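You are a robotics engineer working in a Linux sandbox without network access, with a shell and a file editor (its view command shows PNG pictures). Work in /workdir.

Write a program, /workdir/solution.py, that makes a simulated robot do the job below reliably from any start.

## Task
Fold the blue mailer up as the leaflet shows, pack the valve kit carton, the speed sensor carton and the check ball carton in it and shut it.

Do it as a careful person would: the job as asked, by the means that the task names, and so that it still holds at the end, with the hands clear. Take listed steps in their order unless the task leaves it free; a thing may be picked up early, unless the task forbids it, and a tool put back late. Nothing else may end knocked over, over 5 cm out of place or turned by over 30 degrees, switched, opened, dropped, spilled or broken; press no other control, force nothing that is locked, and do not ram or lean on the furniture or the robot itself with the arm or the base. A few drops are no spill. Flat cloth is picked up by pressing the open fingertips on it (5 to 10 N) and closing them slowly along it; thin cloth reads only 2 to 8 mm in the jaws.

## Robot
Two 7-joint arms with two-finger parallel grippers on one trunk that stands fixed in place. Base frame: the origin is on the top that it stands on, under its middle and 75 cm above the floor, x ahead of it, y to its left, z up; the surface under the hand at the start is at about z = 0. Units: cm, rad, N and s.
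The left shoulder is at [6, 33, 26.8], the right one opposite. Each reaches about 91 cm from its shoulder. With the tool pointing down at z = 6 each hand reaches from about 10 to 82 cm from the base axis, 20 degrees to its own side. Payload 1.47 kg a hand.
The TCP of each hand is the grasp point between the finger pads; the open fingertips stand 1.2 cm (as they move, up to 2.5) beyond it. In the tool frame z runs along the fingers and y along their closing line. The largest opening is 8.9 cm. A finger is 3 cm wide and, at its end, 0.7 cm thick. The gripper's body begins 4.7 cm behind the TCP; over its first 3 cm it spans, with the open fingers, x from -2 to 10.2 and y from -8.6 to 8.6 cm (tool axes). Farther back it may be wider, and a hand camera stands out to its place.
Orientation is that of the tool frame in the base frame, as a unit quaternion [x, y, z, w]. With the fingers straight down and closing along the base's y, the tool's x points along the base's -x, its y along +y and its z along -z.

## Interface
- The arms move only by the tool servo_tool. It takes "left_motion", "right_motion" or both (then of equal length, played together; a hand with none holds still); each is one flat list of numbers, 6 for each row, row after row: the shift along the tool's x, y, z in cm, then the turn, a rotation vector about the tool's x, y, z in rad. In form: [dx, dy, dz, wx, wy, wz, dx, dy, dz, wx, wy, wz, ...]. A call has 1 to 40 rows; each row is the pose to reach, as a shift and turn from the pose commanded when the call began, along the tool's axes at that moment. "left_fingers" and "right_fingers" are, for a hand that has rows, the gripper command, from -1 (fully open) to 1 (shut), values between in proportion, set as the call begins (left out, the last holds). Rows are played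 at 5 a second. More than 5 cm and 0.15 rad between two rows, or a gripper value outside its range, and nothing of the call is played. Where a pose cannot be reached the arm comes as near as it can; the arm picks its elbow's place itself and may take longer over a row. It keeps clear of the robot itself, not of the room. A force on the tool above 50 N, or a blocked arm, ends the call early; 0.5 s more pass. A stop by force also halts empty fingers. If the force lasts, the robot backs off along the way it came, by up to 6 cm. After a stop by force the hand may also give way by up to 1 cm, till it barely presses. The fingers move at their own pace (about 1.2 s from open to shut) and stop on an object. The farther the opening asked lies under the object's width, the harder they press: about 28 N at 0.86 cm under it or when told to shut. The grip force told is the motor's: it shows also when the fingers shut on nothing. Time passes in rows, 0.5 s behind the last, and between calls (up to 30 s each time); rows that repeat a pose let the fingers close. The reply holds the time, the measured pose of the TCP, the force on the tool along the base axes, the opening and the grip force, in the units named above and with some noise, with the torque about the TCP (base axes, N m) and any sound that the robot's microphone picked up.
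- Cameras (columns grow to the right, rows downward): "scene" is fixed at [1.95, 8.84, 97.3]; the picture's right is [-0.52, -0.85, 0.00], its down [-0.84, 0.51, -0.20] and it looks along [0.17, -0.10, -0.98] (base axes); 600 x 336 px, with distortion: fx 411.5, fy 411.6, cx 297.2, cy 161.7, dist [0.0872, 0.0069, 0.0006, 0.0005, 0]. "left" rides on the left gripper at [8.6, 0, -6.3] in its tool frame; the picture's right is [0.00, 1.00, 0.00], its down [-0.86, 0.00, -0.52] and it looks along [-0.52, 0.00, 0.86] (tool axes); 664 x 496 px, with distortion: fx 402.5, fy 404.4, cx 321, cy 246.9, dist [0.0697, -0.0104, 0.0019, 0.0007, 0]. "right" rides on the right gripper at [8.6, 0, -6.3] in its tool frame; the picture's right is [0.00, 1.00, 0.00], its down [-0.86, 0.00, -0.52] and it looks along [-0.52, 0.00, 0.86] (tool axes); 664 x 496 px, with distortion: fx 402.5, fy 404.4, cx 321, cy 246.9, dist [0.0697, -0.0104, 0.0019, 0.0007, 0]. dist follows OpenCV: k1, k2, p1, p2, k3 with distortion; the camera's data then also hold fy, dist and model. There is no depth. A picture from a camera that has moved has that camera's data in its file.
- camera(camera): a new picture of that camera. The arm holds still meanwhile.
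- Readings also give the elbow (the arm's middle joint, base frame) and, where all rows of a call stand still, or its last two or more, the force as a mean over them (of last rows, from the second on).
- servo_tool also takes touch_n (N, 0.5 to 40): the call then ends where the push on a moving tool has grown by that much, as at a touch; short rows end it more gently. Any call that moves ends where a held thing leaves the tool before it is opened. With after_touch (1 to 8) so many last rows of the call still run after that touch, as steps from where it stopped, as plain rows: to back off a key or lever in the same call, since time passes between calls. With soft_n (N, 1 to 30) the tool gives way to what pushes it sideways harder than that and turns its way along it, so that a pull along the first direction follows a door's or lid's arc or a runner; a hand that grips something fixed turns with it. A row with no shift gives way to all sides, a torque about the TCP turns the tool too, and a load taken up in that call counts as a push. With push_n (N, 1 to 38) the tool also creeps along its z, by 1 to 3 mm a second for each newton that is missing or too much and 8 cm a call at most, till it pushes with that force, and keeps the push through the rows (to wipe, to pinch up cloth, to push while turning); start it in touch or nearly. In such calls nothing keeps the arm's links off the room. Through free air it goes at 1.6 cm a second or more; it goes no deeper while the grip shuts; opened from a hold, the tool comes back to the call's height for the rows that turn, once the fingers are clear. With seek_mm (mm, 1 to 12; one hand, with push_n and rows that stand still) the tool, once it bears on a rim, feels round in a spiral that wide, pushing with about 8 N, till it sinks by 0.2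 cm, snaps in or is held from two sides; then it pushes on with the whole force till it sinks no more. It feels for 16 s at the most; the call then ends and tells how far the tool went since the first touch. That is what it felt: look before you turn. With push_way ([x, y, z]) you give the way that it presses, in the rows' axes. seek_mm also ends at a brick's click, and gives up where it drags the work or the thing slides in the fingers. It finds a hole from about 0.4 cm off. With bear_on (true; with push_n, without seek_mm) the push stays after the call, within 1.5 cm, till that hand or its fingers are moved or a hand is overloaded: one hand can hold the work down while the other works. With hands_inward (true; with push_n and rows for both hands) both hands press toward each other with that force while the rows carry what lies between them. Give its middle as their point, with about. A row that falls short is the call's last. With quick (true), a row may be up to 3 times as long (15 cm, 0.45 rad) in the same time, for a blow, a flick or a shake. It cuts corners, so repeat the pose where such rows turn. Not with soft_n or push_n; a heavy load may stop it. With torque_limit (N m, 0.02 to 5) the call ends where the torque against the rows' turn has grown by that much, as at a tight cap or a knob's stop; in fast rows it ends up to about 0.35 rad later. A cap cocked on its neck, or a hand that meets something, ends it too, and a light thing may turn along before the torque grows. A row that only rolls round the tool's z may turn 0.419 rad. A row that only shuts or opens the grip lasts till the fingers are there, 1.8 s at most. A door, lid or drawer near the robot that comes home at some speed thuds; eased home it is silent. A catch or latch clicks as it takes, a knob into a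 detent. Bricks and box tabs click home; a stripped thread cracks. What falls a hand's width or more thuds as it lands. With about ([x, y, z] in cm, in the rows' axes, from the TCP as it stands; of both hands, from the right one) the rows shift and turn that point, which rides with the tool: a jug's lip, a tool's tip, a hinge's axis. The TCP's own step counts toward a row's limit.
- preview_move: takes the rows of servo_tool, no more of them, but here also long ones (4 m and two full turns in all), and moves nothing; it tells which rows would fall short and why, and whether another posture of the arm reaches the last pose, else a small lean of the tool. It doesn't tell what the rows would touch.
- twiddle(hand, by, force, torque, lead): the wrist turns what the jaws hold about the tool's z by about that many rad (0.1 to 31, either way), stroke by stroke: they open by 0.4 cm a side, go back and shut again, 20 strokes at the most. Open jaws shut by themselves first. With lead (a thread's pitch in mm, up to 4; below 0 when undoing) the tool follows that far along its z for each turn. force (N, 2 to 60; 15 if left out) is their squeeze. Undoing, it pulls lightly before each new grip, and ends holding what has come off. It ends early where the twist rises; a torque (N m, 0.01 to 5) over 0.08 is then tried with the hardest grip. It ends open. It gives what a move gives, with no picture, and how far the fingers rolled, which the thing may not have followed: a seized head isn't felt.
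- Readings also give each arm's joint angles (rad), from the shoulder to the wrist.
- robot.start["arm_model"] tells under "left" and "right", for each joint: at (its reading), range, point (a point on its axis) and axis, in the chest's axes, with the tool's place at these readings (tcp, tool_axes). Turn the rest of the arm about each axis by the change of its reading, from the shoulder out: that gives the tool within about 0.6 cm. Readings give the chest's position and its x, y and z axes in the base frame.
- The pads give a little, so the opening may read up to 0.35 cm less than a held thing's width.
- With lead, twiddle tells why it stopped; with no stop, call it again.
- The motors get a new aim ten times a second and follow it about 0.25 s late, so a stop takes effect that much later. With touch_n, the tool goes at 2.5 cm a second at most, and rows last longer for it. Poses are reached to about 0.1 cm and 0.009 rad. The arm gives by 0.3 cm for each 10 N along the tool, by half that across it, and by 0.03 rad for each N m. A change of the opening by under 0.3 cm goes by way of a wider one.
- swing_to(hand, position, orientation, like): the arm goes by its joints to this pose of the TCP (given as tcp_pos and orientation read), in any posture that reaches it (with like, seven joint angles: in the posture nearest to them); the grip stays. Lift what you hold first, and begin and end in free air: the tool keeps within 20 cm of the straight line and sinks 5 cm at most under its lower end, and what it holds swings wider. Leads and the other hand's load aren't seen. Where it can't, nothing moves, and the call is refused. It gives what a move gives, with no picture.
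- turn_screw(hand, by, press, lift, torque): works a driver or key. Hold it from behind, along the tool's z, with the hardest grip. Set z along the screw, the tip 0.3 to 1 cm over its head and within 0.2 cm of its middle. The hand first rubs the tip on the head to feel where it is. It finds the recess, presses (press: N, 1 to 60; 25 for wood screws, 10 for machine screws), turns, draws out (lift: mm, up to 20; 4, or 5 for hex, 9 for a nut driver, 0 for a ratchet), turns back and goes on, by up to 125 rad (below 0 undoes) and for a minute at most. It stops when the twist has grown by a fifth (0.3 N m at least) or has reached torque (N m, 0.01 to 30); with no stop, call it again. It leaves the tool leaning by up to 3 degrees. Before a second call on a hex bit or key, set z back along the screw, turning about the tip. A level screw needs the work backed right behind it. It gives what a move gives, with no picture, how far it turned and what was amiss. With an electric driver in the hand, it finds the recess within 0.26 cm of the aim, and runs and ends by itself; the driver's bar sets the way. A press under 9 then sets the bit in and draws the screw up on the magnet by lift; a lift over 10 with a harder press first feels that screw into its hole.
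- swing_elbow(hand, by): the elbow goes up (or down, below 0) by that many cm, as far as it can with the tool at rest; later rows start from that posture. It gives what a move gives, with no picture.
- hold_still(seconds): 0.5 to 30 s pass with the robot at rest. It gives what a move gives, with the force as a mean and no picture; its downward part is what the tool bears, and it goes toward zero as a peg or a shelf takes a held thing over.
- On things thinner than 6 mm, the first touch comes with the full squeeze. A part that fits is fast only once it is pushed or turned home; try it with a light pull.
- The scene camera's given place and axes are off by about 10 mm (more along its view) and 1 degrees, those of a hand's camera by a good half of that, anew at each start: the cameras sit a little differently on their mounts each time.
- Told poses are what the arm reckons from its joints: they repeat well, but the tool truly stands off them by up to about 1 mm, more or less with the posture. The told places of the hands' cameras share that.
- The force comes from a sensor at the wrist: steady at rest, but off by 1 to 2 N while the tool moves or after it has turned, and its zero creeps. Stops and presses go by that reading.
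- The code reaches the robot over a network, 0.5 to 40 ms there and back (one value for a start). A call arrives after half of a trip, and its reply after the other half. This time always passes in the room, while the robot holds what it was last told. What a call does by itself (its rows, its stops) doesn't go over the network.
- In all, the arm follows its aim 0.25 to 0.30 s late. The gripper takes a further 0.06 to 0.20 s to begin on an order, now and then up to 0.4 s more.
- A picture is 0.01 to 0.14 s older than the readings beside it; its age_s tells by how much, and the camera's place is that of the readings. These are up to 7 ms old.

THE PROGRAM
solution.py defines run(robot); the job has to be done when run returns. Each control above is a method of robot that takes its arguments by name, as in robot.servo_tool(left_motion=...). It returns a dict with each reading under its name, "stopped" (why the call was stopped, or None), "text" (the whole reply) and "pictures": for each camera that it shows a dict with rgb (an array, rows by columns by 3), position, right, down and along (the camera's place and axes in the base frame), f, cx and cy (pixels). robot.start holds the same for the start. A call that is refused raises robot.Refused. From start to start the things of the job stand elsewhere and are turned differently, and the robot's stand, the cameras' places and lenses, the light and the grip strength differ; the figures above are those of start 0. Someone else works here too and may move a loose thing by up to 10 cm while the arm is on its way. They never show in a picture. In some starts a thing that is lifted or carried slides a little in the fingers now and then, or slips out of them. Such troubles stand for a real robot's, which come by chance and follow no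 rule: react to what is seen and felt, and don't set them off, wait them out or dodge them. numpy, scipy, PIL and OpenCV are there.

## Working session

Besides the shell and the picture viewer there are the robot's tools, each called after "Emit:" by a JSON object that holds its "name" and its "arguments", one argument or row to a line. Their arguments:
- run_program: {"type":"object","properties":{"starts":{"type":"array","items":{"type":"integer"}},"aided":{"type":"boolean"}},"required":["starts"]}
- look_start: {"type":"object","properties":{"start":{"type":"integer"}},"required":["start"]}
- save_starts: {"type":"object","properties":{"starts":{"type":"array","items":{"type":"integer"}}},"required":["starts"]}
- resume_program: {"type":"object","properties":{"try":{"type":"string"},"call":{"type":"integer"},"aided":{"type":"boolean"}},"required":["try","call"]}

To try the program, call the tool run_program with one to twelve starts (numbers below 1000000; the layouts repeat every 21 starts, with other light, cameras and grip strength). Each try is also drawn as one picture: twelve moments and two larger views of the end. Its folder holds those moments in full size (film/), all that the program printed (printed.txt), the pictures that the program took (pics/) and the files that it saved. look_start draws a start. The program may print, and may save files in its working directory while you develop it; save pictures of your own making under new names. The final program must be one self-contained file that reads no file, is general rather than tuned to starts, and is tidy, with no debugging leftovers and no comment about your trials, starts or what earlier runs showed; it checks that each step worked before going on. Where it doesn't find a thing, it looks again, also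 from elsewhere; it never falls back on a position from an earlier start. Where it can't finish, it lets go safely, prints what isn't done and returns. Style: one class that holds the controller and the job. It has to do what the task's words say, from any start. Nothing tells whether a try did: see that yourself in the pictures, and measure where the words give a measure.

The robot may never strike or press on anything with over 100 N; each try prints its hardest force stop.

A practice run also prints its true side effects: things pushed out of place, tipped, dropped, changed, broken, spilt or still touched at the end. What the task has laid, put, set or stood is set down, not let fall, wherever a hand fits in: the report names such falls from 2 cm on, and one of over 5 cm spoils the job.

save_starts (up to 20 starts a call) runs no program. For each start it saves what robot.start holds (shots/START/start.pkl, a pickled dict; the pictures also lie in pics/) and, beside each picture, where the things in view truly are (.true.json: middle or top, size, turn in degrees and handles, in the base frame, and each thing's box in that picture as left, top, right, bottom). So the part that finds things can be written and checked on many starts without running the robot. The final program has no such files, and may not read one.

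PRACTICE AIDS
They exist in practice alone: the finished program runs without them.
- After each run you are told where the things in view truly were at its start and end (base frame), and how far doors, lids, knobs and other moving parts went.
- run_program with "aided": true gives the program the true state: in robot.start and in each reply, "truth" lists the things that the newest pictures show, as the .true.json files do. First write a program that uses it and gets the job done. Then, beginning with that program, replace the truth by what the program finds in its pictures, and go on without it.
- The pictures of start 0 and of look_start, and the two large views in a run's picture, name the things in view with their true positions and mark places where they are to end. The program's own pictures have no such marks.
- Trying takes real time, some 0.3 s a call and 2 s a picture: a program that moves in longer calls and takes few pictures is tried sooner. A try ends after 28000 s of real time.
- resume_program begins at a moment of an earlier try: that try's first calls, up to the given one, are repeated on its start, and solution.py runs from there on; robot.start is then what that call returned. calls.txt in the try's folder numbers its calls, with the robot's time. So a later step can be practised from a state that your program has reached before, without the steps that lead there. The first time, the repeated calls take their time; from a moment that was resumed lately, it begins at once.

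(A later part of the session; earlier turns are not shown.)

```bash
cd /workdir && cat src/a_head.py src/b_move.py
```

```text
"""Fold the blue mailer, pack the three cartons in it and shut it.

Lengths are in cm and angles in degrees. The mailer's frame lies on the table under the
middle of its base, with u towards the lid, v to the left and z up.
"""
import itertools
import re

import cv2
import numpy as np
from scipy.optimize import least_squares
from scipy.spatial import cKDTree
from scipy.spatial.transform import Rotation

SIDE = {'left': 1, 'right': -1}
OTHER = {'left': 'right', 'right': 'left'}
SHOULDER = {'left': (6., 33.), 'right': (6., -33.)}
WIDE = 8.89                                     # largest opening of the fingers
HALF_CARD = .15
LEAFLET = 39.5                                  # the leaflet stands beyond this x and leans back
WORK_WIDTH = 29.5                               # the mailer is worked on within this y to either side
CARRY_HEIGHT = 2.5                              # a carried carton just clears the others
CARTONS = {'valve kit': (7.2, 3.6, 1.7), 'speed sensor': (6.6, 3.8, 1.8), 'check ball': (4.8, 3.4, 1.6)}


def vec(*values):
    return np.array(values, float)


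def turn(x, y, z):
    """Rotation matrix of a rotation vector in degrees."""
    return cv2.Rodrigues(np.radians(vec(x, y, z)))[0]


def polar(angle):
    return np.cos(np.radians(angle)), np.sin(np.radians(angle))


def bearing(x, y):
    return np.degrees(np.arctan2(y, x))


def wrap(angle):
    return (angle + 180) % 360 - 180


def tool(camera, lean=0., towards=0.):
    """Fingers down with the camera on the given bearing; the gripper's body leans towards another."""
    c, s = polar(towards)
    return turn(-s * lean, c * lean, 0) @ turn(0, 0, camera) @ np.diag([1., -1., -1.])


def fingertip(gap):
    """The point between the fingertips in the tool frame: they swing forward as they shut."""
    return vec(0, 0, np.sqrt(5.5 ** 2 - (3.5465 - (WIDE - gap) / 2) ** 2) - 3.004)


def blank_panels():
    """Panels of the flat blank, parents first: parent, point on the crease, way outwards, outline."""
    def whole(half):
        return half + [(u, -v) for u, v in reversed(half)]

    ear = [(5.68, 9), (5.68, 14), (9.9, 14), (11.35, 11.55), (11.5, 9)]
    wing = [(11.85, 8.2), (12.15, 9.3), (12.9, 10.75), (14, 11.9), (15, 12.7), (16.35, 13.6), (19.55, 13.6), (21.5, 8.2)]
    panels = {
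        'base': (None, (0, 0), (0, 0), whole([(-5.4, 9.3), (5.4, 9.3)])),
        'front': ('base', (-5.4, 0), (-1, 0), whole([(-5.4, 9.15), (-11.8, 9.15), (-11.8, 1.2), (-11.1, .6)])),
        'back': ('base', (5.4, 0), (1, 0), whole([(5.4, 9.15), (11.7, 9.15)])),
        'lid': ('back', (11.7, 0), (1, 0), whole([(11.7, 8.2), (22.16, 8.2)])),
        'flap': ('lid', (22.16, 0), (1, 0), whole([(22.16, 7.8), (25.8, 7.8), (26.8, 7.5), (27.5, 6.8), (27.83, 5.7)]))}
    for side, s in SIDE.items():
        for name, parent, outline in (
                ('front ear', 'front', [(-u, v) for u, v in ear]),
                ('back ear', 'back', ear),
                ('wing', 'lid', wing),
                ('outer', 'base', [(-5.6, 9.3), (-5.6, 15.64), (5.6, 15.64), (5.6, 9.3)]),
                ('strip', side + ' outer', [(-5.2, 15.64), (-5.17, 16.32), (5.17, 16.32), (5.2, 15.64)]),
                ('inner', side + ' strip', [(-5.17, 16.32), (-4.88, 22.38), (4.88, 22.38), (5.17, 16.32)])):
            panels[f'{side} {name}'] = (parent, (0, s * outline[0][1]), (0, s), [(u, s * v) for u, v in outline])
    return panels


def blank_map(panels):
    """The flat blank at 1 mm a pixel, indexed by u and v: each pixel holds its panel's number, or -1."""
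    labels = np.full((600, 600), -1, np.int32)
    for k, (_, _, _, outline) in enumerate(panels.values()):
        cv2.fillPoly(labels, [np.round(np.array(outline)[:, ::-1] * 10 + 300).astype(np.int32)], k)
    return labels


def blank_rim(panels):
    """Points along the cut edges and creases: panel, place, way outwards and whether it is a crease."""
    def on_crease(name, point):
        parent, crease, out, outline = panels[name]
        along = np.array(outline) @ (out[1], -out[0])
        return (parent is not None and abs((point - crease) @ out) < .2
                and along.min() < point @ (out[1], -out[0]) < along.max())

    rim = []
    for k, (name, (_, _, _, outline)) in enumerate(panels.items()):
        corners = np.array(outline, float)
        sense = np.sign(cv2.contourArea(corners.astype(np.float32), oriented=True))
        children = [child for child in panels if panels[child][0] == name]
        for a, b in zip(corners, np.roll(corners, -1, 0)):
            length = np.linalg.norm(b - a)
            out = sense * vec(b[1] - a[1], a[0] - b[0], 0) / length
            count = max(1, round(length / .55))
            for point in a + np.outer(np.arange(count) + .5, b - a) / count:
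                if not any(on_crease(child, point) for child in children):
                    rim.append((k, vec(*point, 0), out, on_crease(name, point)))
    return [np.array(column) for column in zip(*rim)]


PANELS = blank_panels()
PANEL_MAP = blank_map(PANELS)
RIM_PANEL, RIM_POINT, RIM_OUT, RIM_CREASE = blank_rim(PANELS)
CREASES = list(PANELS)[1:]
SIDEWAYS = {hand: tool(90 * s) for hand, s in SIDE.items()}     # fingers close along u, camera outwards
FORWARD = tool(180, 6, 180)                                     # fingers close along v, camera off the lid
PACKING = tool(180, 8, 180)
SURVEY = ((35, 24, 32, 0), (26, 17, 28, 90), (30, 36, 28, -70), (24, 14, 16, 20), (28, 16, 18, -150))
MOUNT = {hand: [f'{hand} camera {k}' for k in range(6)] for hand in SIDE}


class Trouble(Exception):
    """A step did not work."""


class MailerJob:
    """The two arms' controller, their cameras and the steps of the job."""

    def __init__(self, robot):
        self.robot = robot
        self.last = robot.start
        self.aim = {hand: self.pose(hand) for hand in SIDE}
        self.strained = set()                   # hands whose commanded pose is only known roughly, after a push
        self.heard = ''
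        # The mailer's place, the angle of each crease, and how each hand camera sits off its told place.
        self.state = dict.fromkeys(['x', 'y', 'yaw', *CREASES, *MOUNT['left'], *MOUNT['right']], 0.)
        self.locked = set()                     # the panels of finished side walls
        self.seen = {}
        self.cartons = {}
        self.packed = []
        self.failed_grasps = []
        self.flap_grip = 0.

    # ---------------------------------------------------------------- moving

    def pose(self, hand):
        return vec(*self.last[hand + '_tcp_pos']), Rotation.from_quat(self.last[hand + '_orientation']).as_matrix()

    def gap(self, hand):
        return self.last[hand + '_finger_gap']

    def load(self, hand):
        return np.linalg.norm(self.last[hand + '_ft_force'])

    def frame(self):
        return vec(self.state['x'], self.state['y'], 0), turn(0, 0, self.state['yaw'])

    def at(self, point, axes, gap=0., finger=0):
        """The pose for a point and tool axes in the mailer's frame. The point is that between the
        fingertips, or with finger = 1 or -1 the tip of the pad on that side of the tool's y."""
        origin, frame = self.frame()
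        return origin + frame @ (vec(*point) - axes @ (fingertip(gap) + (0, finger * gap / 2, 0))), frame @ axes

    def local(self, point):
        origin, frame = self.frame()
        return (point - origin) @ frame

    def moved(self, hand, shift):
        """The commanded pose, shifted along the mailer's axes."""
        return self.aim[hand][0] + self.frame()[1] @ vec(*shift), self.aim[hand][1]

    def path(self, hand, poses, step):
        """Rows from the commanded pose through the given ones."""
        rows = [self.aim[hand]]
        for end, end_axes in poses:
            start, axes = rows[-1]
            twist = Rotation.from_matrix(axes.T @ end_axes).as_rotvec(degrees=True)
            count = max(1, int(np.ceil(max(np.linalg.norm(end - start) / step, np.linalg.norm(twist) / 7))))
            rows += [(start + (end - start) * k / count, axes @ turn(*twist * k / count)) for k in range(1, count + 1)]
        return rows[1:]

    def motion(self, hand, rows):
        start, axes = self.aim[hand]
        return [float(value) for point, row_axes in rows
                for value in (*axes.T @ (point - start), *Rotation.from_matrix(axes.T @ row_axes).as_rotvec())]

    def note_aim(self, hand, row, stop, pushed):
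        """Keep track of the commanded pose, from which the rows count. A stop or a push shifts it off the
        last row by an amount that only shows once the hand is free of load."""
        point, axes = self.pose(hand)
        free = self.load(hand) < 5.5
        known = not (stop or pushed or free and (hand in self.strained or np.linalg.norm(point - row[0]) > .25))
        self.aim[hand] = row[0] if known else point, axes if 'now the measured' in stop else row[1]
        if stop or pushed:
            self.strained.add(hand)
        elif free:
            self.strained.discard(hand)

    def play(self, paths, gaps=None, holding=False, **options):
        """Play rows for one hand or both. Returns whether a touch, or the loss of what is held, ended them."""
        count = max(map(len, paths.values()))
        paths = {hand: rows + rows[-1:] * (count - len(rows)) for hand, rows in paths.items()}
        fingers = {hand + '_fingers': float(1 - 2 * gap / WIDE) for hand, gap in (gaps or {}).items()}
        motions = {hand + '_motion': self.motion(hand, rows[:40]) for hand, rows in paths.items()}
        self.last = self.robot.servo_tool(**motions, **fingers, **options)
        self.heard += ' '.join(re.findall(r'heard: .*', self.last['text']))
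        stop = self.last['stopped']
        row = re.search(r'row (\d+)', stop or '')
        done = int(row.group(1)) if row else min(count, 40)
        for hand, rows in paths.items():
            self.note_aim(hand, rows[min(done, count) - 1], stop or '', 'push_n' in options)
        if stop and 'left the tool' in stop:
            if holding:
                return True
            done -= 1
        elif stop and 'touch_n' in options:
            return True
        elif stop:
            raise Trouble(stop)
        if done == count:
            return False
        rest = {hand: self.path(hand, rows[done:], 4.5) for hand, rows in paths.items()}
        return self.play(rest, holding=holding, **options)

    def go(self, hand, *poses, step=2., gap=None, **options):
        return self.play({hand: self.path(hand, poses, step)}, None if gap is None else {hand: gap}, **options)

    def by(self, hand, *shift, **options):
        return self.go(hand, self.moved(hand, shift), **options)

    def grip(self, hand, gap, rows=4):
        """Set the fingers and tell the opening that they come to."""
        self.play({hand: [self.aim[hand]] * rows}, {hand: gap})
        return self.gap(hand)

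    def push(self, hand, force, way, rows, **options):
        way = self.aim[hand][1].T @ self.frame()[1] @ vec(*way)
        self.play({hand: [self.aim[hand]] * rows}, push_n=force, push_way=[float(w) for w in way], **options)

    def lift(self, hand, height, **options):
        self.by(hand, 0, 0, height, **options)

    def arc(self, hand, start, end):
        """Poses that lead round the hand's own shoulder, so that its camera never turns past that side."""
        def unfold(pose):
            point, axes = pose
            offset = point[:2] - SHOULDER[hand]
            heading = bearing(*offset)
            x, y, z = turn(0, 0, -heading) @ -axes[:, 2]
            lean, towards = bearing(z, np.hypot(x, y)), bearing(x, y)
            camera = bearing(*(tool(0, lean, towards).T @ turn(0, 0, -heading) @ axes)[0, :2])
            return vec(np.linalg.norm(offset), heading, point[2], camera, *lean * vec(*polar(towards)))

        def fold(reach, heading, z, camera, x, y):
            point = vec(*(SHOULDER[hand] + reach * vec(*polar(heading))), z)
            return point, turn(0, 0, heading) @ tool(camera, np.hypot(x, y), bearing(x, y))

        a, b = unfold(start), unfold(end)
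        count = int(1 + max(np.linalg.norm(end[0] - start[0]) / 2.8, (abs(b[1] - a[1]) + abs(b[3] - a[3])) / 6.5))
        return [fold(*(a + (b - a) * k / count)) for k in range(1, count + 1)]

    def travel(self, hand, pose, **options):
        return self.go(hand, *self.arc(hand, self.aim[hand], pose), step=3.5, **options)

    def travel_both(self, poses, gap=None):
        paths = {hand: self.path(hand, self.arc(hand, self.aim[hand], pose), 3.5) for hand, pose in poses.items()}
        self.play(paths, None if gap is None else dict.fromkeys(poses, gap))

    def settle_posture(self, hand):
        """Bring the arm, from wherever it starts, into the elbow-up posture in which it works."""
        point, axes = self.aim[hand]
        if point[0] > 32:
            height = max(point[2], 30)
            self.go(hand, (vec(*point[:2], height), axes), (vec(32, SIDE[hand] * max(16, SIDE[hand] * point[1]), height), axes),
                    step=3, gap=0)
        self.last = self.robot.swing_to(
            hand=hand, position=[32., 24. * SIDE[hand], 32.], like=[.3, -.75, 0., 2.5, 0., 1.4, .3],
            orientation=[float(q) for q in Rotation.from_matrix(tool(0)).as_quat()])
        self.aim[hand] = self.pose(hand)

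    def unwind(self, hand):
        """Swing a free arm back if its shoulder has flipped over, which leaves the third joint near its stop."""
        if abs(self.last[hand + '_joint angles'][2]) > 2.1:
            point, axes = self.aim[hand]
            above = vec(*point[:2], max(point[2], 30)), axes
            self.go(hand, above, step=3)
            self.travel(hand, (vec(31, 30 * SIDE[hand], 32), tool(0)))
            self.settle_posture(hand)
            self.travel(hand, above)
            self.go(hand, (point, axes), step=3)

    def trace(self, hand, points, axes, opening=0., **options):
        """Take the fingertips through points in the mailer's frame."""
        return self.go(hand, *(self.at(point, axes, opening) for point in points), **options)

    def hold_down(self, hand, point, axes, gap, force, height=0.):
        """Press the card on the table with the fingertips, till the hand is next moved."""
        self.trace(hand, [(*point, height + 6), (*point, height + 1.5)], axes, gap, gap=gap)
        if not self.by(hand, 0, 0, -1.8, step=.15, touch_n=3):
            raise Trouble('there is nothing to hold down')
        self.push(hand, force, (0, 0, -1), 8, bear_on=True)

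    def pinch(self, hand, low=.12, high=.6):
        """Shut the fingers and tell whether they have card of the expected thickness."""
        return low < self.grip(hand, 0, 6) < high

    def slide(self, hand, x, y):
        """Slide the mailer that the hand grips to a place, square to the robot."""
        point, axes = self.aim[hand]
        self.go(hand, (vec(x, y, 0) + self.local(point), self.frame()[1].T @ axes), step=1.2)
        self.state.update(x=x, y=y, yaw=0.)

    def pivot(self, hand, point, axis, angles):
        """Turn the hand about a line in the mailer's frame, through angles counted from its pose."""
        origin, frame = self.frame()
        centre, (start, axes) = origin + frame @ vec(*point), self.aim[hand]
        turns = [turn(*frame @ vec(*axis) * angle) for angle in angles]
        self.go(hand, *((centre + each @ (start - centre), each @ axes) for each in turns), step=3)
```

```bash
cd /workdir && cat src/c_see.py src/d_cartons.py
```

```text
    # ---------------------------------------------------------------- seeing

    def picture(self, hand):
        """A hand camera's picture, with the points where blue card meets the brown of table or cut edge."""
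        view = dict(self.robot.camera(camera=hand)['pictures'][hand], hand=hand)
        colour = cv2.GaussianBlur(view['rgb'].astype(np.float32), (0, 0), .9)
        red, blue = colour[..., 0], colour[..., 2]
        table = blue < .75 * red - 4
        if table.mean() > .05:
            blue = blue * np.clip(.52 / np.median(blue[table] / red[table]), .8, 1.1)
        blueness = view['blueness'] = np.maximum((blue - red) / (blue + red + 12), np.minimum(18 - red, -1) / 120)
        card = (blueness > 0).astype(np.uint8)
        rows, columns = np.nonzero((card - cv2.erode(card, np.ones((3, 3), np.uint8)))[4:-4, 4:-4])
        pixels = np.stack([columns, rows], 1) + 4.
        smooth = cv2.GaussianBlur(np.clip(blueness, -.3, .3), (0, 0), 1.6)
        slope = np.stack([self.sample(np.gradient(smooth, axis=axis), pixels) for axis in (1, 0)], 1)
        out = -slope / (np.linalg.norm(slope, axis=1, keepdims=True) + 1e-9)
        profile = self.sample(blueness, pixels[:, None] + np.arange(-3, 5)[:, None] * out[:, None])
        crisp = (profile[:, :2].min(1) > .2) & (profile[:, 5:].min(1) < -.15)
        crossing = np.clip(profile[:, 3] / np.maximum(profile[:, 3] - profile[:, 4], 1e-3), 0, 1.5)
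        view['edge'], view['edge out'] = (pixels + crossing[:, None] * out)[crisp], out[crisp]
        return view

    @staticmethod
    def sample(image, pixels):
        """The image's values at these pixels; 0 outside it."""
        flat = pixels.reshape(-1, 2).astype(np.float32)
        padded = np.concatenate([flat, np.zeros((1024 - len(flat) % 1024, 2), np.float32)]).reshape(-1, 1024, 2)
        return cv2.remap(image, padded, None, cv2.INTER_LINEAR).ravel()[:len(flat)].reshape(pixels.shape[:-1])

    @staticmethod
    def eye(view, state):
        """Where the camera truly is and how it is turned."""
        error = [state[name] for name in MOUNT[view['hand']]]
        axes = np.stack([view['right'], view['down'], view['along']], 1)
        return view['position'] + axes @ error[:3], axes @ turn(*error[3:])

    def project(self, view, state, points):
        position, axes = self.eye(view, state)
        ahead = (points - position) @ axes
        depth = np.maximum(ahead[..., 2], .1)
        x, y = np.clip(ahead[..., 0] / depth, -1.5, 1.5), np.clip(ahead[..., 1] / depth, -1.5, 1.5)
        k1, k2, p1, p2, k3 = view['dist']
        square = x * x + y * y
        gain = 1 + square * (k1 + square * (k2 + square * k3))
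        return np.stack([view['f'] * (x * gain + 2 * p1 * x * y + p2 * (square + 2 * x * x)) + view['cx'],
                         view['fy'] * (y * gain + 2 * p2 * x * y + p1 * (square + 2 * y * y)) + view['cy']], -1)

    def unproject(self, view, pixels, height):
        """The points at this height that the pixels show."""
        position, axes = self.eye(view, self.state)
        lens = np.array([[view['f'], 0, view['cx']], [0, view['fy'], view['cy']], [0, 0, 1]])
        flat = cv2.undistortPoints(pixels.reshape(-1, 1, 2).astype(float), lens, np.array(view['dist'])).reshape(-1, 2)
        rays = np.c_[flat, np.ones(len(flat))] @ axes.T
        return position + rays * (height - position[2]) / np.minimum(rays[:, 2:], -1e-3)

    @staticmethod
    def panel_poses(state):
        """Axes and origins that take each panel from the flat blank to where it is."""
        poses = {'base': (turn(0, 0, state['yaw']), vec(state['x'], state['y'], HALF_CARD))}
        for name, (parent, crease, out, _) in list(PANELS.items())[1:]:
            axes, origin = poses[parent]
            fold = turn(out[1] * state[name], -out[0] * state[name], 0)
            poses[name] = axes @ fold, origin + axes @ (vec(*crease, 0) - fold @ vec(*crease, 0))
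        return [np.array(column) for column in zip(*poses.values())]

    def place(self, state, panel, points):
        axes, origins = self.panel_poses(state)
        return np.einsum('nij,nj->ni', axes[panel], points) + origins[panel]

    def outline(self, view, state):
        """Which points of the card's rim the view should show; for these, their place on the panel,
        the way outwards across the line of sight, and whether no card lies behind."""
        axes, origins = self.panel_poses(state)
        position, _ = self.eye(view, state)
        eyes = np.einsum('kji,kj->ki', axes, position - origins)

        def cards_on_the_way(points):
            """Per panel, how far in front of each point the line of sight meets it."""
            rays = np.einsum('kji,nj->kni', axes, self.place(state, RIM_PANEL, points) - position)
            share = -eyes[:, None, 2] / (rays[..., 2] + 1e-9)
            cell = np.clip(np.round((eyes[:, None, :2] + share[..., None] * rays[..., :2]) * 10 + 300), 0, 599).astype(int)
            met = (PANEL_MAP[cell[..., 0], cell[..., 1]] == np.arange(len(PANELS))[:, None]) & (share > 0)
            return np.where(met, (1 - share) * distance, -np.inf)

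        sight = eyes[RIM_PANEL] - RIM_POINT
        distance = np.linalg.norm(sight, axis=1)
        sight /= distance[:, None]
        out = np.cross(sight, np.cross(RIM_OUT, (0, 0, 1)))
        out /= np.linalg.norm(out, axis=1, keepdims=True) + 1e-9
        out *= np.sign((out * RIM_OUT).sum(1, keepdims=True))
        points = RIM_POINT + HALF_CARD * np.where(RIM_CREASE[:, None], out, np.sign(sight) * (0, 0, 1))
        others = np.arange(len(PANELS))[:, None] != RIM_PANEL
        hidden = ((cards_on_the_way(points) > .5) & others).any(0)
        free = ~((cards_on_the_way(points + .4 * out) > -np.inf) & others).any(0)
        cut_shows = ~RIM_CREASE & ((sight * RIM_OUT).sum(1) * 2 * HALF_CARD * view['f'] / distance > 2.5)
        pixels = self.project(view, state, self.place(state, RIM_PANEL, points))
        framed = ((pixels > 4) & (pixels < np.array(view['blueness'].shape[::-1]) - 5)).all(1)
        buried = np.array([name in self.locked and name.endswith(('ear', 'inner')) for name in PANELS])[RIM_PANEL]
        shown = framed & ~hidden & ~buried & (free | cut_shows) & (abs(sight[:, 2]) > .08)
        return shown, points[shown], out[shown], free[shown]

    def votes(self, view, state, points, out, width):
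        """For each point of an outline: 1 with card inside and table outside, -1 against that, else 0."""
        inside, outside = (self.sample(view['blueness'], self.project(view, state, points + way * width * out))
                           for way in (-1, 1))
        return ((inside > .2) & (outside < -.15)).astype(int) - ((inside < -.15) | (outside > .3))

    def silhouette(self, view, state):
        shown, points, out, free = self.outline(view, state)
        inner, outer = (self.place(state, RIM_PANEL[shown][free], p[free]) for p in (points, points + out))
        return RIM_PANEL[shown][free], inner, outer - inner

    def agreement(self, views, state):
        """Per panel, how many points of the silhouette the pictures confirm, and how many they deny."""
        counts = np.zeros((2, len(PANELS)))
        for view in views:
            panel, points, out = self.silhouette(view, state)
            votes = self.votes(view, state, points, out, .3)
            counts += [np.bincount(panel, votes == vote, len(PANELS)) for vote in (1, -1)]
        return counts

    def search(self, views, state, reach, twist):
        """The state with the mailer at the place within reach where its silhouette fits best."""
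        shifts = np.stack(np.meshgrid(*(np.arange(-r, r + .1) for r in reach), [0.]), -1).reshape(-1, 1, 3)
        yaws = np.arange(-twist, twist + .1, 3)
        centre = vec(state['x'], state['y'], 0)
        score = np.zeros((len(yaws), len(shifts)))
        flat = not any(state[name] > 10 for name in CREASES)
        for view in views:
            if flat:
                points = self.place(state, RIM_PANEL, RIM_POINT)[~RIM_CREASE]
                out = RIM_OUT[~RIM_CREASE] @ turn(0, 0, state['yaw']).T
            else:
                _, points, out = self.silhouette(view, state)
            some = slice(None, None, 1 + len(points) // 90)
            for k, yaw in enumerate(yaws):
                twisted = turn(0, 0, yaw).T
                votes = self.votes(view, state, centre + (points[some] - centre) @ twisted + shifts, out[some] @ twisted, .9)
                score[k] += np.where(votes < 0, -.3, votes).sum(1)
        k, n = np.unravel_index(score.argmax(), score.shape)
        return dict(state, x=state['x'] + shifts[n, 0, 0], y=state['y'] + shifts[n, 0, 1], yaw=state['yaw'] + yaws[k])

    def matches(self, view, state, window):
        """Pair the rim with the picture's edges up to window cm away. Returns each pair's panel, trust and
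        miss, and a function that tells how far across the edge another state moves the rim's points."""
        shown, points, out, _ = self.outline(view, state)

        def image(values, shift=0.):
            return self.project(view, values, self.place(values, RIM_PANEL[shown], points + shift))

        if not shown.any() or not len(view['edge']):
            return np.zeros(0, int), np.zeros(0), np.zeros(0), lambda values: np.zeros(0)
        pixels = image(state)
        across = (image(state, .1 * out) - pixels) * 10
        normal = (image(state, .1 * np.cross(RIM_OUT[shown], (0, 0, 1))) - pixels) @ [[0, 1], [-1, 0]]
        normal *= np.sign((normal * across).sum(1, keepdims=True)) / (np.linalg.norm(normal, axis=1, keepdims=True) + 1e-9)
        scale = np.maximum((normal * across).sum(1), 3)
        spread = 2.2 * window * np.median(scale)
        distance, nearest = cKDTree(np.c_[view['edge'], spread * view['edge out']]).query(np.c_[pixels, spread * normal])
        miss = ((view['edge'][nearest] - pixels) * normal).sum(1) / scale
        trust = np.clip(1 - (miss / window) ** 2, 0, 1) ** 2 * (distance < 1.3 * window * scale + 2)
        return RIM_PANEL[shown], trust, miss, lambda values: ((image(values) - pixels) * normal).sum(1) / scale

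    def support(self, views, state, window=.3):
        """Per panel, how many points of its rim lie on edges in the pictures."""
        pairs = [self.matches(view, state, window)[:2] for view in views]
        return dict(zip(PANELS, sum(np.bincount(panel, trust, len(PANELS)) for panel, trust in pairs)))

    def fit(self, views, state, doubt):
        """The state with the values named in doubt moved till the card's edges lie on those in the pictures."""
        names, state = list(doubt), dict(state)
        prior, weight = vec(*(state[name] for name in names)), np.diag(1 / vec(*doubt.values()) ** 2)
        for window in (1.5, 1.5, 1., 1., .6, .6, .35, .35, .22, .22):
            matrix, pull = weight.copy(), weight @ (prior - [state[name] for name in names])
            for view in views:
                _, trust, miss, shift = self.matches(view, state, window)
                slopes = np.stack([shift({**state, name: state[name] + .01}) * 100 for name in names], 1)
                weighted = slopes.T * trust / max(.2, window / 2) ** 2
                matrix += weighted @ slopes
                pull += weighted @ miss
            for name, change in zip(names, np.linalg.solve(matrix, pull)):
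                state[name] += change
        return state

    def fits(self, views, state):
        confirmed, denied = self.agreement(views, state).sum(1)
        return confirmed >= 20 and denied <= .25 * confirmed

    def calibrate(self, views):
        """Find the flat blank, and from its known shape how the hand cameras sit on their mounts."""
        mounts = MOUNT['left'] + MOUNT['right']
        state = self.search(views[-2:], {**self.state, 'x': 12, 'y': 0, 'yaw': 0}, (14, 30), 36)
        state = self.fit(views, {**state, **dict.fromkeys(mounts, 0.)}, {'x': 9, 'y': 9, 'yaw': 20, **dict.fromkeys(mounts, .6)})
        found = all(self.fits(views[k:k + 2], state) or not self.agreement(views[k:k + 2], state)[1].any()
                    for k in range(0, len(views), 2)) and self.fits(views, state)
        if found:
            self.state = state
        return found

    def sweep(self, views, state, doubt, ranges):
        """The state with each crease that is named in ranges at the angle that the pictures bear out best."""
        for name, (low, high) in ranges.items():
            options = [state] + [{**state, name: angle} for angle in np.arange(low, high + 1, 3.)]
            scores = [sum(self.support(views, option, .45).values()) for option in options]
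            if max(scores) > scores[0] + 3:
                state = self.fit(views, options[int(np.argmax(scores))], {**doubt, name: 8})
        return state

    def locate(self, views, creases):
        """Update the mailer's place and creases. For each crease just worked on, creases gives the range of
        angles it may have. Returns whether the pictures bear the result out."""
        doubt = {name: 8 if name in creases else 3 for name in CREASES
                 if name in creases or self.state[name] and name not in self.locked}
        doubt.update(x=1.5, y=1.5, yaw=5)
        state = near = self.sweep(views, self.fit(views, self.state, doubt), doubt, creases)
        if not self.fits(views, state):
            far = self.fit(views, self.search(views, self.state, (12, 12), 24), doubt)
            state = self.sweep(views, far, doubt, creases)
        if not self.fits(views, state):
            denied = [name for name, count in zip(CREASES, self.agreement(views, near)[1, 1:]) if count > 2]
            loose = {name: (near[name] - 45, near[name] + 45) for name in denied if name not in self.locked}
            state = self.sweep(views, near, doubt, loose)
        if not self.fits(views, state):
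            return False
        self.state, self.seen = state, self.support(views, state)
        return True

    def look(self, hand, point=None, axes=None, creases=None):
        """Locate the mailer from a point in its frame, or from where the hand is; failing that, from higher up."""
        if point is not None:
            self.go(hand, self.at(point, axes), step=3)
            self.unwind(hand)
        for shift in ((0, 0, 5), (-3, 3 * SIDE[hand], 5), None):
            if self.locate([self.picture(hand)], creases or {}):
                return
            if shift:
                self.by(hand, *shift)
        raise Trouble('the mailer is not to be found')

    def spot_cartons(self, view):
        """The cartons that a picture shows whole: per name its place, bearing, size as it lies and misfit."""
        colour = cv2.GaussianBlur(view['rgb'].astype(np.float32), (0, 0), .8) + 6
        brown = view['blueness'] < -.15
        if brown.mean() < .03:
            return {}
        red, green, blue = np.moveaxis(np.log(colour / np.median(colour[brown], 0)), 2, 0)
        reds = (red - green > .45) & (red > -1.3)
        yellows = (blue - green < -.55) & (red - green < .2) & (green > -.7)
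< truncated lines 250-256 >
...   mask = cv2.morphologyEx(mask, cv2.MORPH_OPEN, np.ones((3, 3), np.uint8))
            for contour in cv2.findContours(mask, cv2.RETR_EXTERNAL, cv2.CHAIN_APPROX_SIMPLE)[0]:
                hull = cv2.convexHull(contour)
                left, top, width, height = cv2.boundingRect(hull)
                if (not 200 < cv2.contourArea(hull) < 60000 or min(left, top) < 2
                        or left + width > mask.shape[1] - 2 or top + height > mask.shape[0] - 2):
                    continue
                region = cv2.fillConvexPoly(np.zeros_like(mask), hull, 1)
                ring = cv2.dilate(region, np.ones((15, 15), np.uint8)) > cv2.dilate(region, np.ones((5, 5), np.uint8))
                region = region > 0
                if ground[ring].mean() < .6 or mask[region].mean() < .5 or blues[region].mean() > .1:
                    continue
                name = ('check ball' if reds[region].mean() > .05 else
                        'valve kit' if yellows[region].mean() > .02 else 'speed sensor')
                if name == 'speed sensor':      # glare washes the print out: then only the place tells what it is
                    place = self.unproject(view, hull, 1.)[:, :2].mean(0)
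                    known = [key for key, carton in self.cartons.items() if np.linalg.norm(carton['place'] - place) < 2]
                    if np.ptp(np.percentile(green[region], (8, 90))) < .3:
                        name = known[0] if known else None
                carton = name and self.fit_carton(view, hull.reshape(-1, 2), CARTONS[name])
                if carton and carton['misfit'] < found.get(name, {'misfit': .16})['misfit']:
                    found[name] = carton
        return found

    def fit_carton(self, view, hull, size):
        """The block of this size, lying flat or on its long side, whose picture best fills the hull.
        Its sides may be too dark to count, so the hull may end anywhere between top and foot."""
        centre, sides, angle = cv2.minAreaRect(self.unproject(view, hull, size[2] / 2)[:, :2].astype(np.float32))
        if not (-8 < centre[0] < 55 and abs(centre[1]) < 66 and .7 * size[0] < max(sides) < 2 * size[0]):
            return None
        ways = np.array(polar(np.arange(0, 360, 15)))
        reach = (hull @ ways).max(0) + .5
        pixel = np.linalg.norm(vec(*centre, 0) - view['position']) / view['f']
        corners = np.array(list(itertools.product((-.5, .5), (-.5, .5), (0, 1))))
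        options = []
        for lying, handicap in ((vec(*size), 0), (vec(size[0], size[2], size[1]), .12)):
            def misses(place):
                points = (corners * lying) @ turn(0, 0, place[2]).T + vec(place[0], place[1], 0)
                spans = self.project(view, self.state, points) @ ways
                return (np.clip(reach, spans[1::2].max(0), spans.max(0)) - reach) * pixel

            for yaw in (angle, angle + 90):
                best = least_squares(misses, [*centre, yaw], x_scale=[1, 1, 20], max_nfev=15)
                options.append({'place': best.x[:2], 'yaw': best.x[2], 'size': lying,
                                'misfit': np.sqrt(np.mean(best.fun ** 2)) + handicap})
        return min(options, key=lambda option: option['misfit'])

    def note_cartons(self, views):
        """Remember where these pictures show the cartons best. Returns the names of those seen."""
        best = {}
        for view in views:
            for name, carton in self.spot_cartons(view).items():
                if name not in best or carton['misfit'] < best[name]['misfit']:
                    best[name] = carton
        self.cartons.update(best)
        return set(best)

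    # ---------------------------------------------------------------- cartons

    @staticmethod
    def corners(carton):
        half = np.array([(1, 1), (1, -1), (-1, -1), (-1, 1)]) * carton['size'][:2] / 2
        return carton['place'] + half @ turn(0, 0, carton['yaw'])[:2, :2].T

    def room(self, points, without):
        """How far these points stay from every loose carton but one."""
        room = 99.
        for name, carton in self.cartons.items():
            if name != without and name not in self.packed:
                offsets = (points[:, :2] - carton['place']) @ turn(0, 0, carton['yaw'])[:2, :2]
                room = min(room, np.linalg.norm(np.maximum(abs(offsets) - carton['size'][:2] / 2, 0), axis=1).min())
        return room

    @staticmethod
    def grasp_pose(place, camera, lean, width, height=0.):
        """The pose that holds a carton low down by its sides, with the gripper leaning to its camera's side."""
        axes = tool(camera, lean, camera)
        return vec(*place, height + .2 + 1.5 * abs(polar(lean)[1])) - axes @ fingertip(width), axes

    def awkwardness(self, hand, name, place, camera, lean, width):
        """What speaks against a grasp: the arm's reach, the robot's own parts, the leaflet and other cartons."""
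        point, axes = self.grasp_pose(place, camera, lean, width)
        wrist = (point - 28 * axes[:, 2])[:2] - SHOULDER[hand]
        cost = 2 * max(0, 23 - np.linalg.norm(wrist)) + .3 * max(0, abs(wrap(camera - bearing(*wrist))) - 150)
        spread = min(width + 2.6, WIDE) / 2
        parts = np.array([(0, spread + .6, 1, 1.6), (0, -spread - .6, 1, 1.6), (0, spread + 1.2, -5, 3.4), (0, -spread - 1.2, -5, 3.4),
                          (7.5, 0, -7, 3.3), (0, 0, -14, 5.5), (0, 0, -22, 5.5), (0, 0, -30, 6)])
        centres, radii = point + parts[:, :3] @ axes.T, parts[:, 3]
        for post, radius in (((0, 0), 5.5), ((4, 0), 4), (SHOULDER['left'], 7.5), (SHOULDER['right'], 7.5)):
            cost += 2 * max(0, (radii + radius - np.linalg.norm(centres[:, :2] - post, axis=1)).max())
        cost += max(0, (centres[:, 0] + radii + 1 - LEAFLET - centres[:, 2] / 2).max())
        cost += 2.5 * sum(np.linalg.norm(place - where) < 1.5 and abs(wrap(camera - way)) < 20 and abs(lean - tilt) < 10
                          for where, way, tilt in self.failed_grasps)
        fingers = np.concatenate([centres[:2] + k * axes[:, 0] for k in (-1.3, 0, 1.3)])
        return cost + 3 * max(0, 1.2 - self.room(fingers, name))

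    def packing_grasp(self, name, carton):
        """Cost, hand, camera bearing, lean and width of the best grasp with which a carton can go into the tray."""
        hand = 'left' if carton['place'][1] > 0 else 'right'
        width = carton['size'][1]
        return min((self.awkwardness(hand, name, carton['place'], camera, 8, width), hand, camera, 8, width)
                   for camera in (carton['yaw'], carton['yaw'] + 180))

    def any_grasp(self, name, carton):
        """The same for the best grasp of all."""
        hand = 'left' if carton['place'][1] > 0 else 'right'
        options = []
        for quarter, lean in itertools.product(range(4), (0, 8, 16, 24, 30, -12, -24)):
            camera, width = carton['yaw'] + 90 * quarter, carton['size'][1 - quarter % 2]
            cost = self.awkwardness(hand, name, carton['place'], camera, lean, width) + abs(lean) / 20 + 1.5 * (quarter % 2)
            options.append((cost, hand, camera, lean, width))
        return min(options)

    def parking_place(self, name, hand, camera, lean, width):
        """Place and camera bearing for setting a held carton down beside the work, handy for packing."""
        held = self.cartons[name]
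        card = self.place(self.state, RIM_PANEL, RIM_POINT)[:, :2]
        options = []
        for x, y, bearing_there in itertools.product(np.arange(27, 35, 1.5), np.arange(32, 38.1, 1.5), range(0, 360, 30)):
            there = dict(held, place=vec(x, y * SIDE[hand]), yaw=held['yaw'] + bearing_there - camera)
            corners = self.corners(there)
            if abs(corners[:, 1]).min() < WORK_WIDTH + .3 or corners[:, 0].max() > LEAFLET - 1.5:
                continue
            rim = np.concatenate([corners, (corners + np.roll(corners, 1, 0)) / 2, [there['place']]])
            cost = (self.awkwardness(hand, name, there['place'], bearing_there, lean, width)
                    + self.packing_grasp(name, there)[0] + 2 * max(0, 3.4 - self.room(rim, name))
                    + 3 * max(0, 4 - cKDTree(card).query(rim)[0].min()) - .04 * x)
            options.append((cost, bearing_there, there))
        return min(options, key=lambda option: option[0])[1:]

    def stand_by(self, hand):
        self.travel(hand, (vec(30, 30 * SIDE[hand], 26), SIDEWAYS[hand]))

    def find_carton(self, name):
        """Look for a carton that is not where it was: first above the hands, then all over the table."""
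        for hand in sorted(SIDE, key=lambda hand: self.aim[hand][0][2]):
            point, axes = self.aim[hand]
            self.go(hand, (vec(*point[:2], max(point[2], 28)), axes), step=3)
            if name in self.note_cartons([self.picture(hand)]):
                return
        for x, y, z, camera in SURVEY:
            self.travel_both({hand: (vec(x, y * s, max(z, 28)), tool(camera * s)) for hand, s in SIDE.items()})
            if name in self.note_cartons([self.picture(hand) for hand in SIDE]):
                return
        raise Trouble(f'the {name} carton is not to be found')

    def pick(self, name, choose):
        """Grip a carton on the table with the grasp that choose gives. Returns that grasp, or None."""
        before = self.cartons[name]
        _, hand, camera, lean, width = choose(name, before)
        if self.aim[OTHER[hand]][0][1] * SIDE[OTHER[hand]] < 26:
            self.stand_by(OTHER[hand])
        opening = min(width + 2.6, WIDE)
        self.travel(hand, self.grasp_pose(before['place'], camera, lean, width, 11), gap=opening)
        self.unwind(hand)
        if name not in self.note_cartons([self.picture(hand)]):
            point, axes = self.aim[hand]
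            self.go(hand, (point + vec(*polar(camera), 1) * 4, axes))
            if name not in self.note_cartons([self.picture(hand)]):
                self.failed_grasps.append((before['place'], camera, lean))
                self.find_carton(name)
                return None
        carton = self.cartons[name]
        twist = wrap(2 * (carton['yaw'] - before['yaw'])) / 2
        if np.linalg.norm(carton['place'] - before['place']) > 1.5 or abs(twist) > 12 or any(carton['size'] != before['size']):
            return None
        camera += twist
        self.go(hand, self.grasp_pose(carton['place'], camera, lean, width, 3.2), step=2.5)
        if not self.go(hand, self.grasp_pose(carton['place'], camera, lean, width, .05), step=.5, touch_n=5):
            self.grip(hand, width - .6, 5)
            if abs(self.gap(hand) - width) < .4:
                return hand, camera, lean, width
        self.failed_grasps.append((carton['place'], camera, lean))
        self.grip(hand, opening)
        self.lift(hand, 10)
        return None

    def transport(self, hand, width, poses):
        """Carry a carton through poses and set it down. Returns whether it stayed in the fingers."""
        lost = self.go(hand, *poses, step=2.5, holding=True) or self.gap(hand) < width - .35
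        if not lost:
            point, axes = self.aim[hand]
            self.lift(hand, -.3 - (point + axes @ fingertip(width))[2], step=.3, touch_n=2.5, holding=True)
            lost = self.gap(hand) < width - .35
        self.grip(hand, min(width + .8, WIDE), 3)
        self.lift(hand, 2.5)
        return not lost

    def park(self, name):
        """Move a carton to the side, clear of the work."""
        for _ in range(8):
            grasp = self.pick(name, self.any_grasp)
            if grasp:
                hand, camera, lean, width = grasp
                bearing_there, there = self.parking_place(name, *grasp)
                raised = self.moved(hand, (0, 0, CARRY_HEIGHT))
                way = self.arc(hand, raised, self.grasp_pose(there['place'], bearing_there, lean, width, CARRY_HEIGHT))
                kept = self.transport(hand, width, [raised, *way, self.grasp_pose(there['place'], bearing_there, lean, width, 1)])
                self.lift(hand, 9, step=3)
                if kept:
                    self.cartons[name] = there
                    self.note_cartons([self.picture(hand)])
                    return
                self.find_carton(name)
        raise Trouble(f'the {name} carton could not be moved')

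    def in_the_way(self):
        """The cartons that lie where the mailer is to be worked on, those farthest forward first."""
        names = [name for name, carton in self.cartons.items() if abs(self.corners(carton)[:, 1]).min() < WORK_WIDTH
                 or abs(carton['place'][1]) < WORK_WIDTH]
        return sorted(names, key=lambda name: -self.cartons[name]['place'][0])

    def in_tray(self, name):
        return all(abs(self.local(vec(*self.cartons[name]['place'], 0))[:2]) < (5.4, 8.5))

    def nudge(self, hand, start, end, width):
        """Push a carton in the tray from one v to another with the shut fingers."""
        way = np.sign(end - start)
        behind = start - way * (width / 2 + 1.9)
        self.trace(hand, [(.4, behind, 3.4)], PACKING, gap=0)
        self.grip(hand, 0, 2)
        if not self.trace(hand, [(.4, behind, .9)], PACKING, step=.5, touch_n=5):
            self.trace(hand, [(.4, end - way * (width / 2 + 1), .9)], PACKING, step=.5, touch_n=5)
        self.by(hand, 0, -.5 * way, .3)

    def pack(self, name, v):
        """Set a carton in the tray with its middle at v. The gripper fits only near the tray's middle,
        so a carton that goes to a side is pushed the rest of the way."""
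        for _ in range(8):
            if self.packing_grasp(name, self.cartons[name])[0] > 4:
                self.park(name)
            grasp = self.pick(name, self.packing_grasp)
            if not grasp:
                continue
            hand, _, _, width = grasp
            s, first = SIDE[hand], np.clip(v, -2.5, 2.5)
            raised = self.moved(hand, (0, 0, CARRY_HEIGHT))
            way = self.arc(hand, raised, self.at((1.5, 22 * s, 3), tool(180), width))
            way += [self.at(point, PACKING, width)
                    for point in ((.4, 15 * s, 2.8), (.4, 13.5 * s, 7.9), (.4, first, 7.9), (.4, first, 3))]
            if not self.transport(hand, width, [raised, *way]):
                self.lift(hand, 9)
                self.find_carton(name)
                if self.in_tray(name):
                    self.packed.append(name)
                    return
                continue
            self.packed.append(name)
            if first != v:
                self.nudge(hand, first, v, width)
            self.trace(hand, [(.4, first / 2, 11), (-2, first / 2, 13)], PACKING, step=3)
            self.note_cartons([self.picture(hand)])
            self.go(hand, self.at((-2, 14 * s, 14), PACKING), self.at((1.5, 22 * s, 17), tool(180)), step=3)
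            return
        raise Trouble(f'the {name} carton could not be packed')
```

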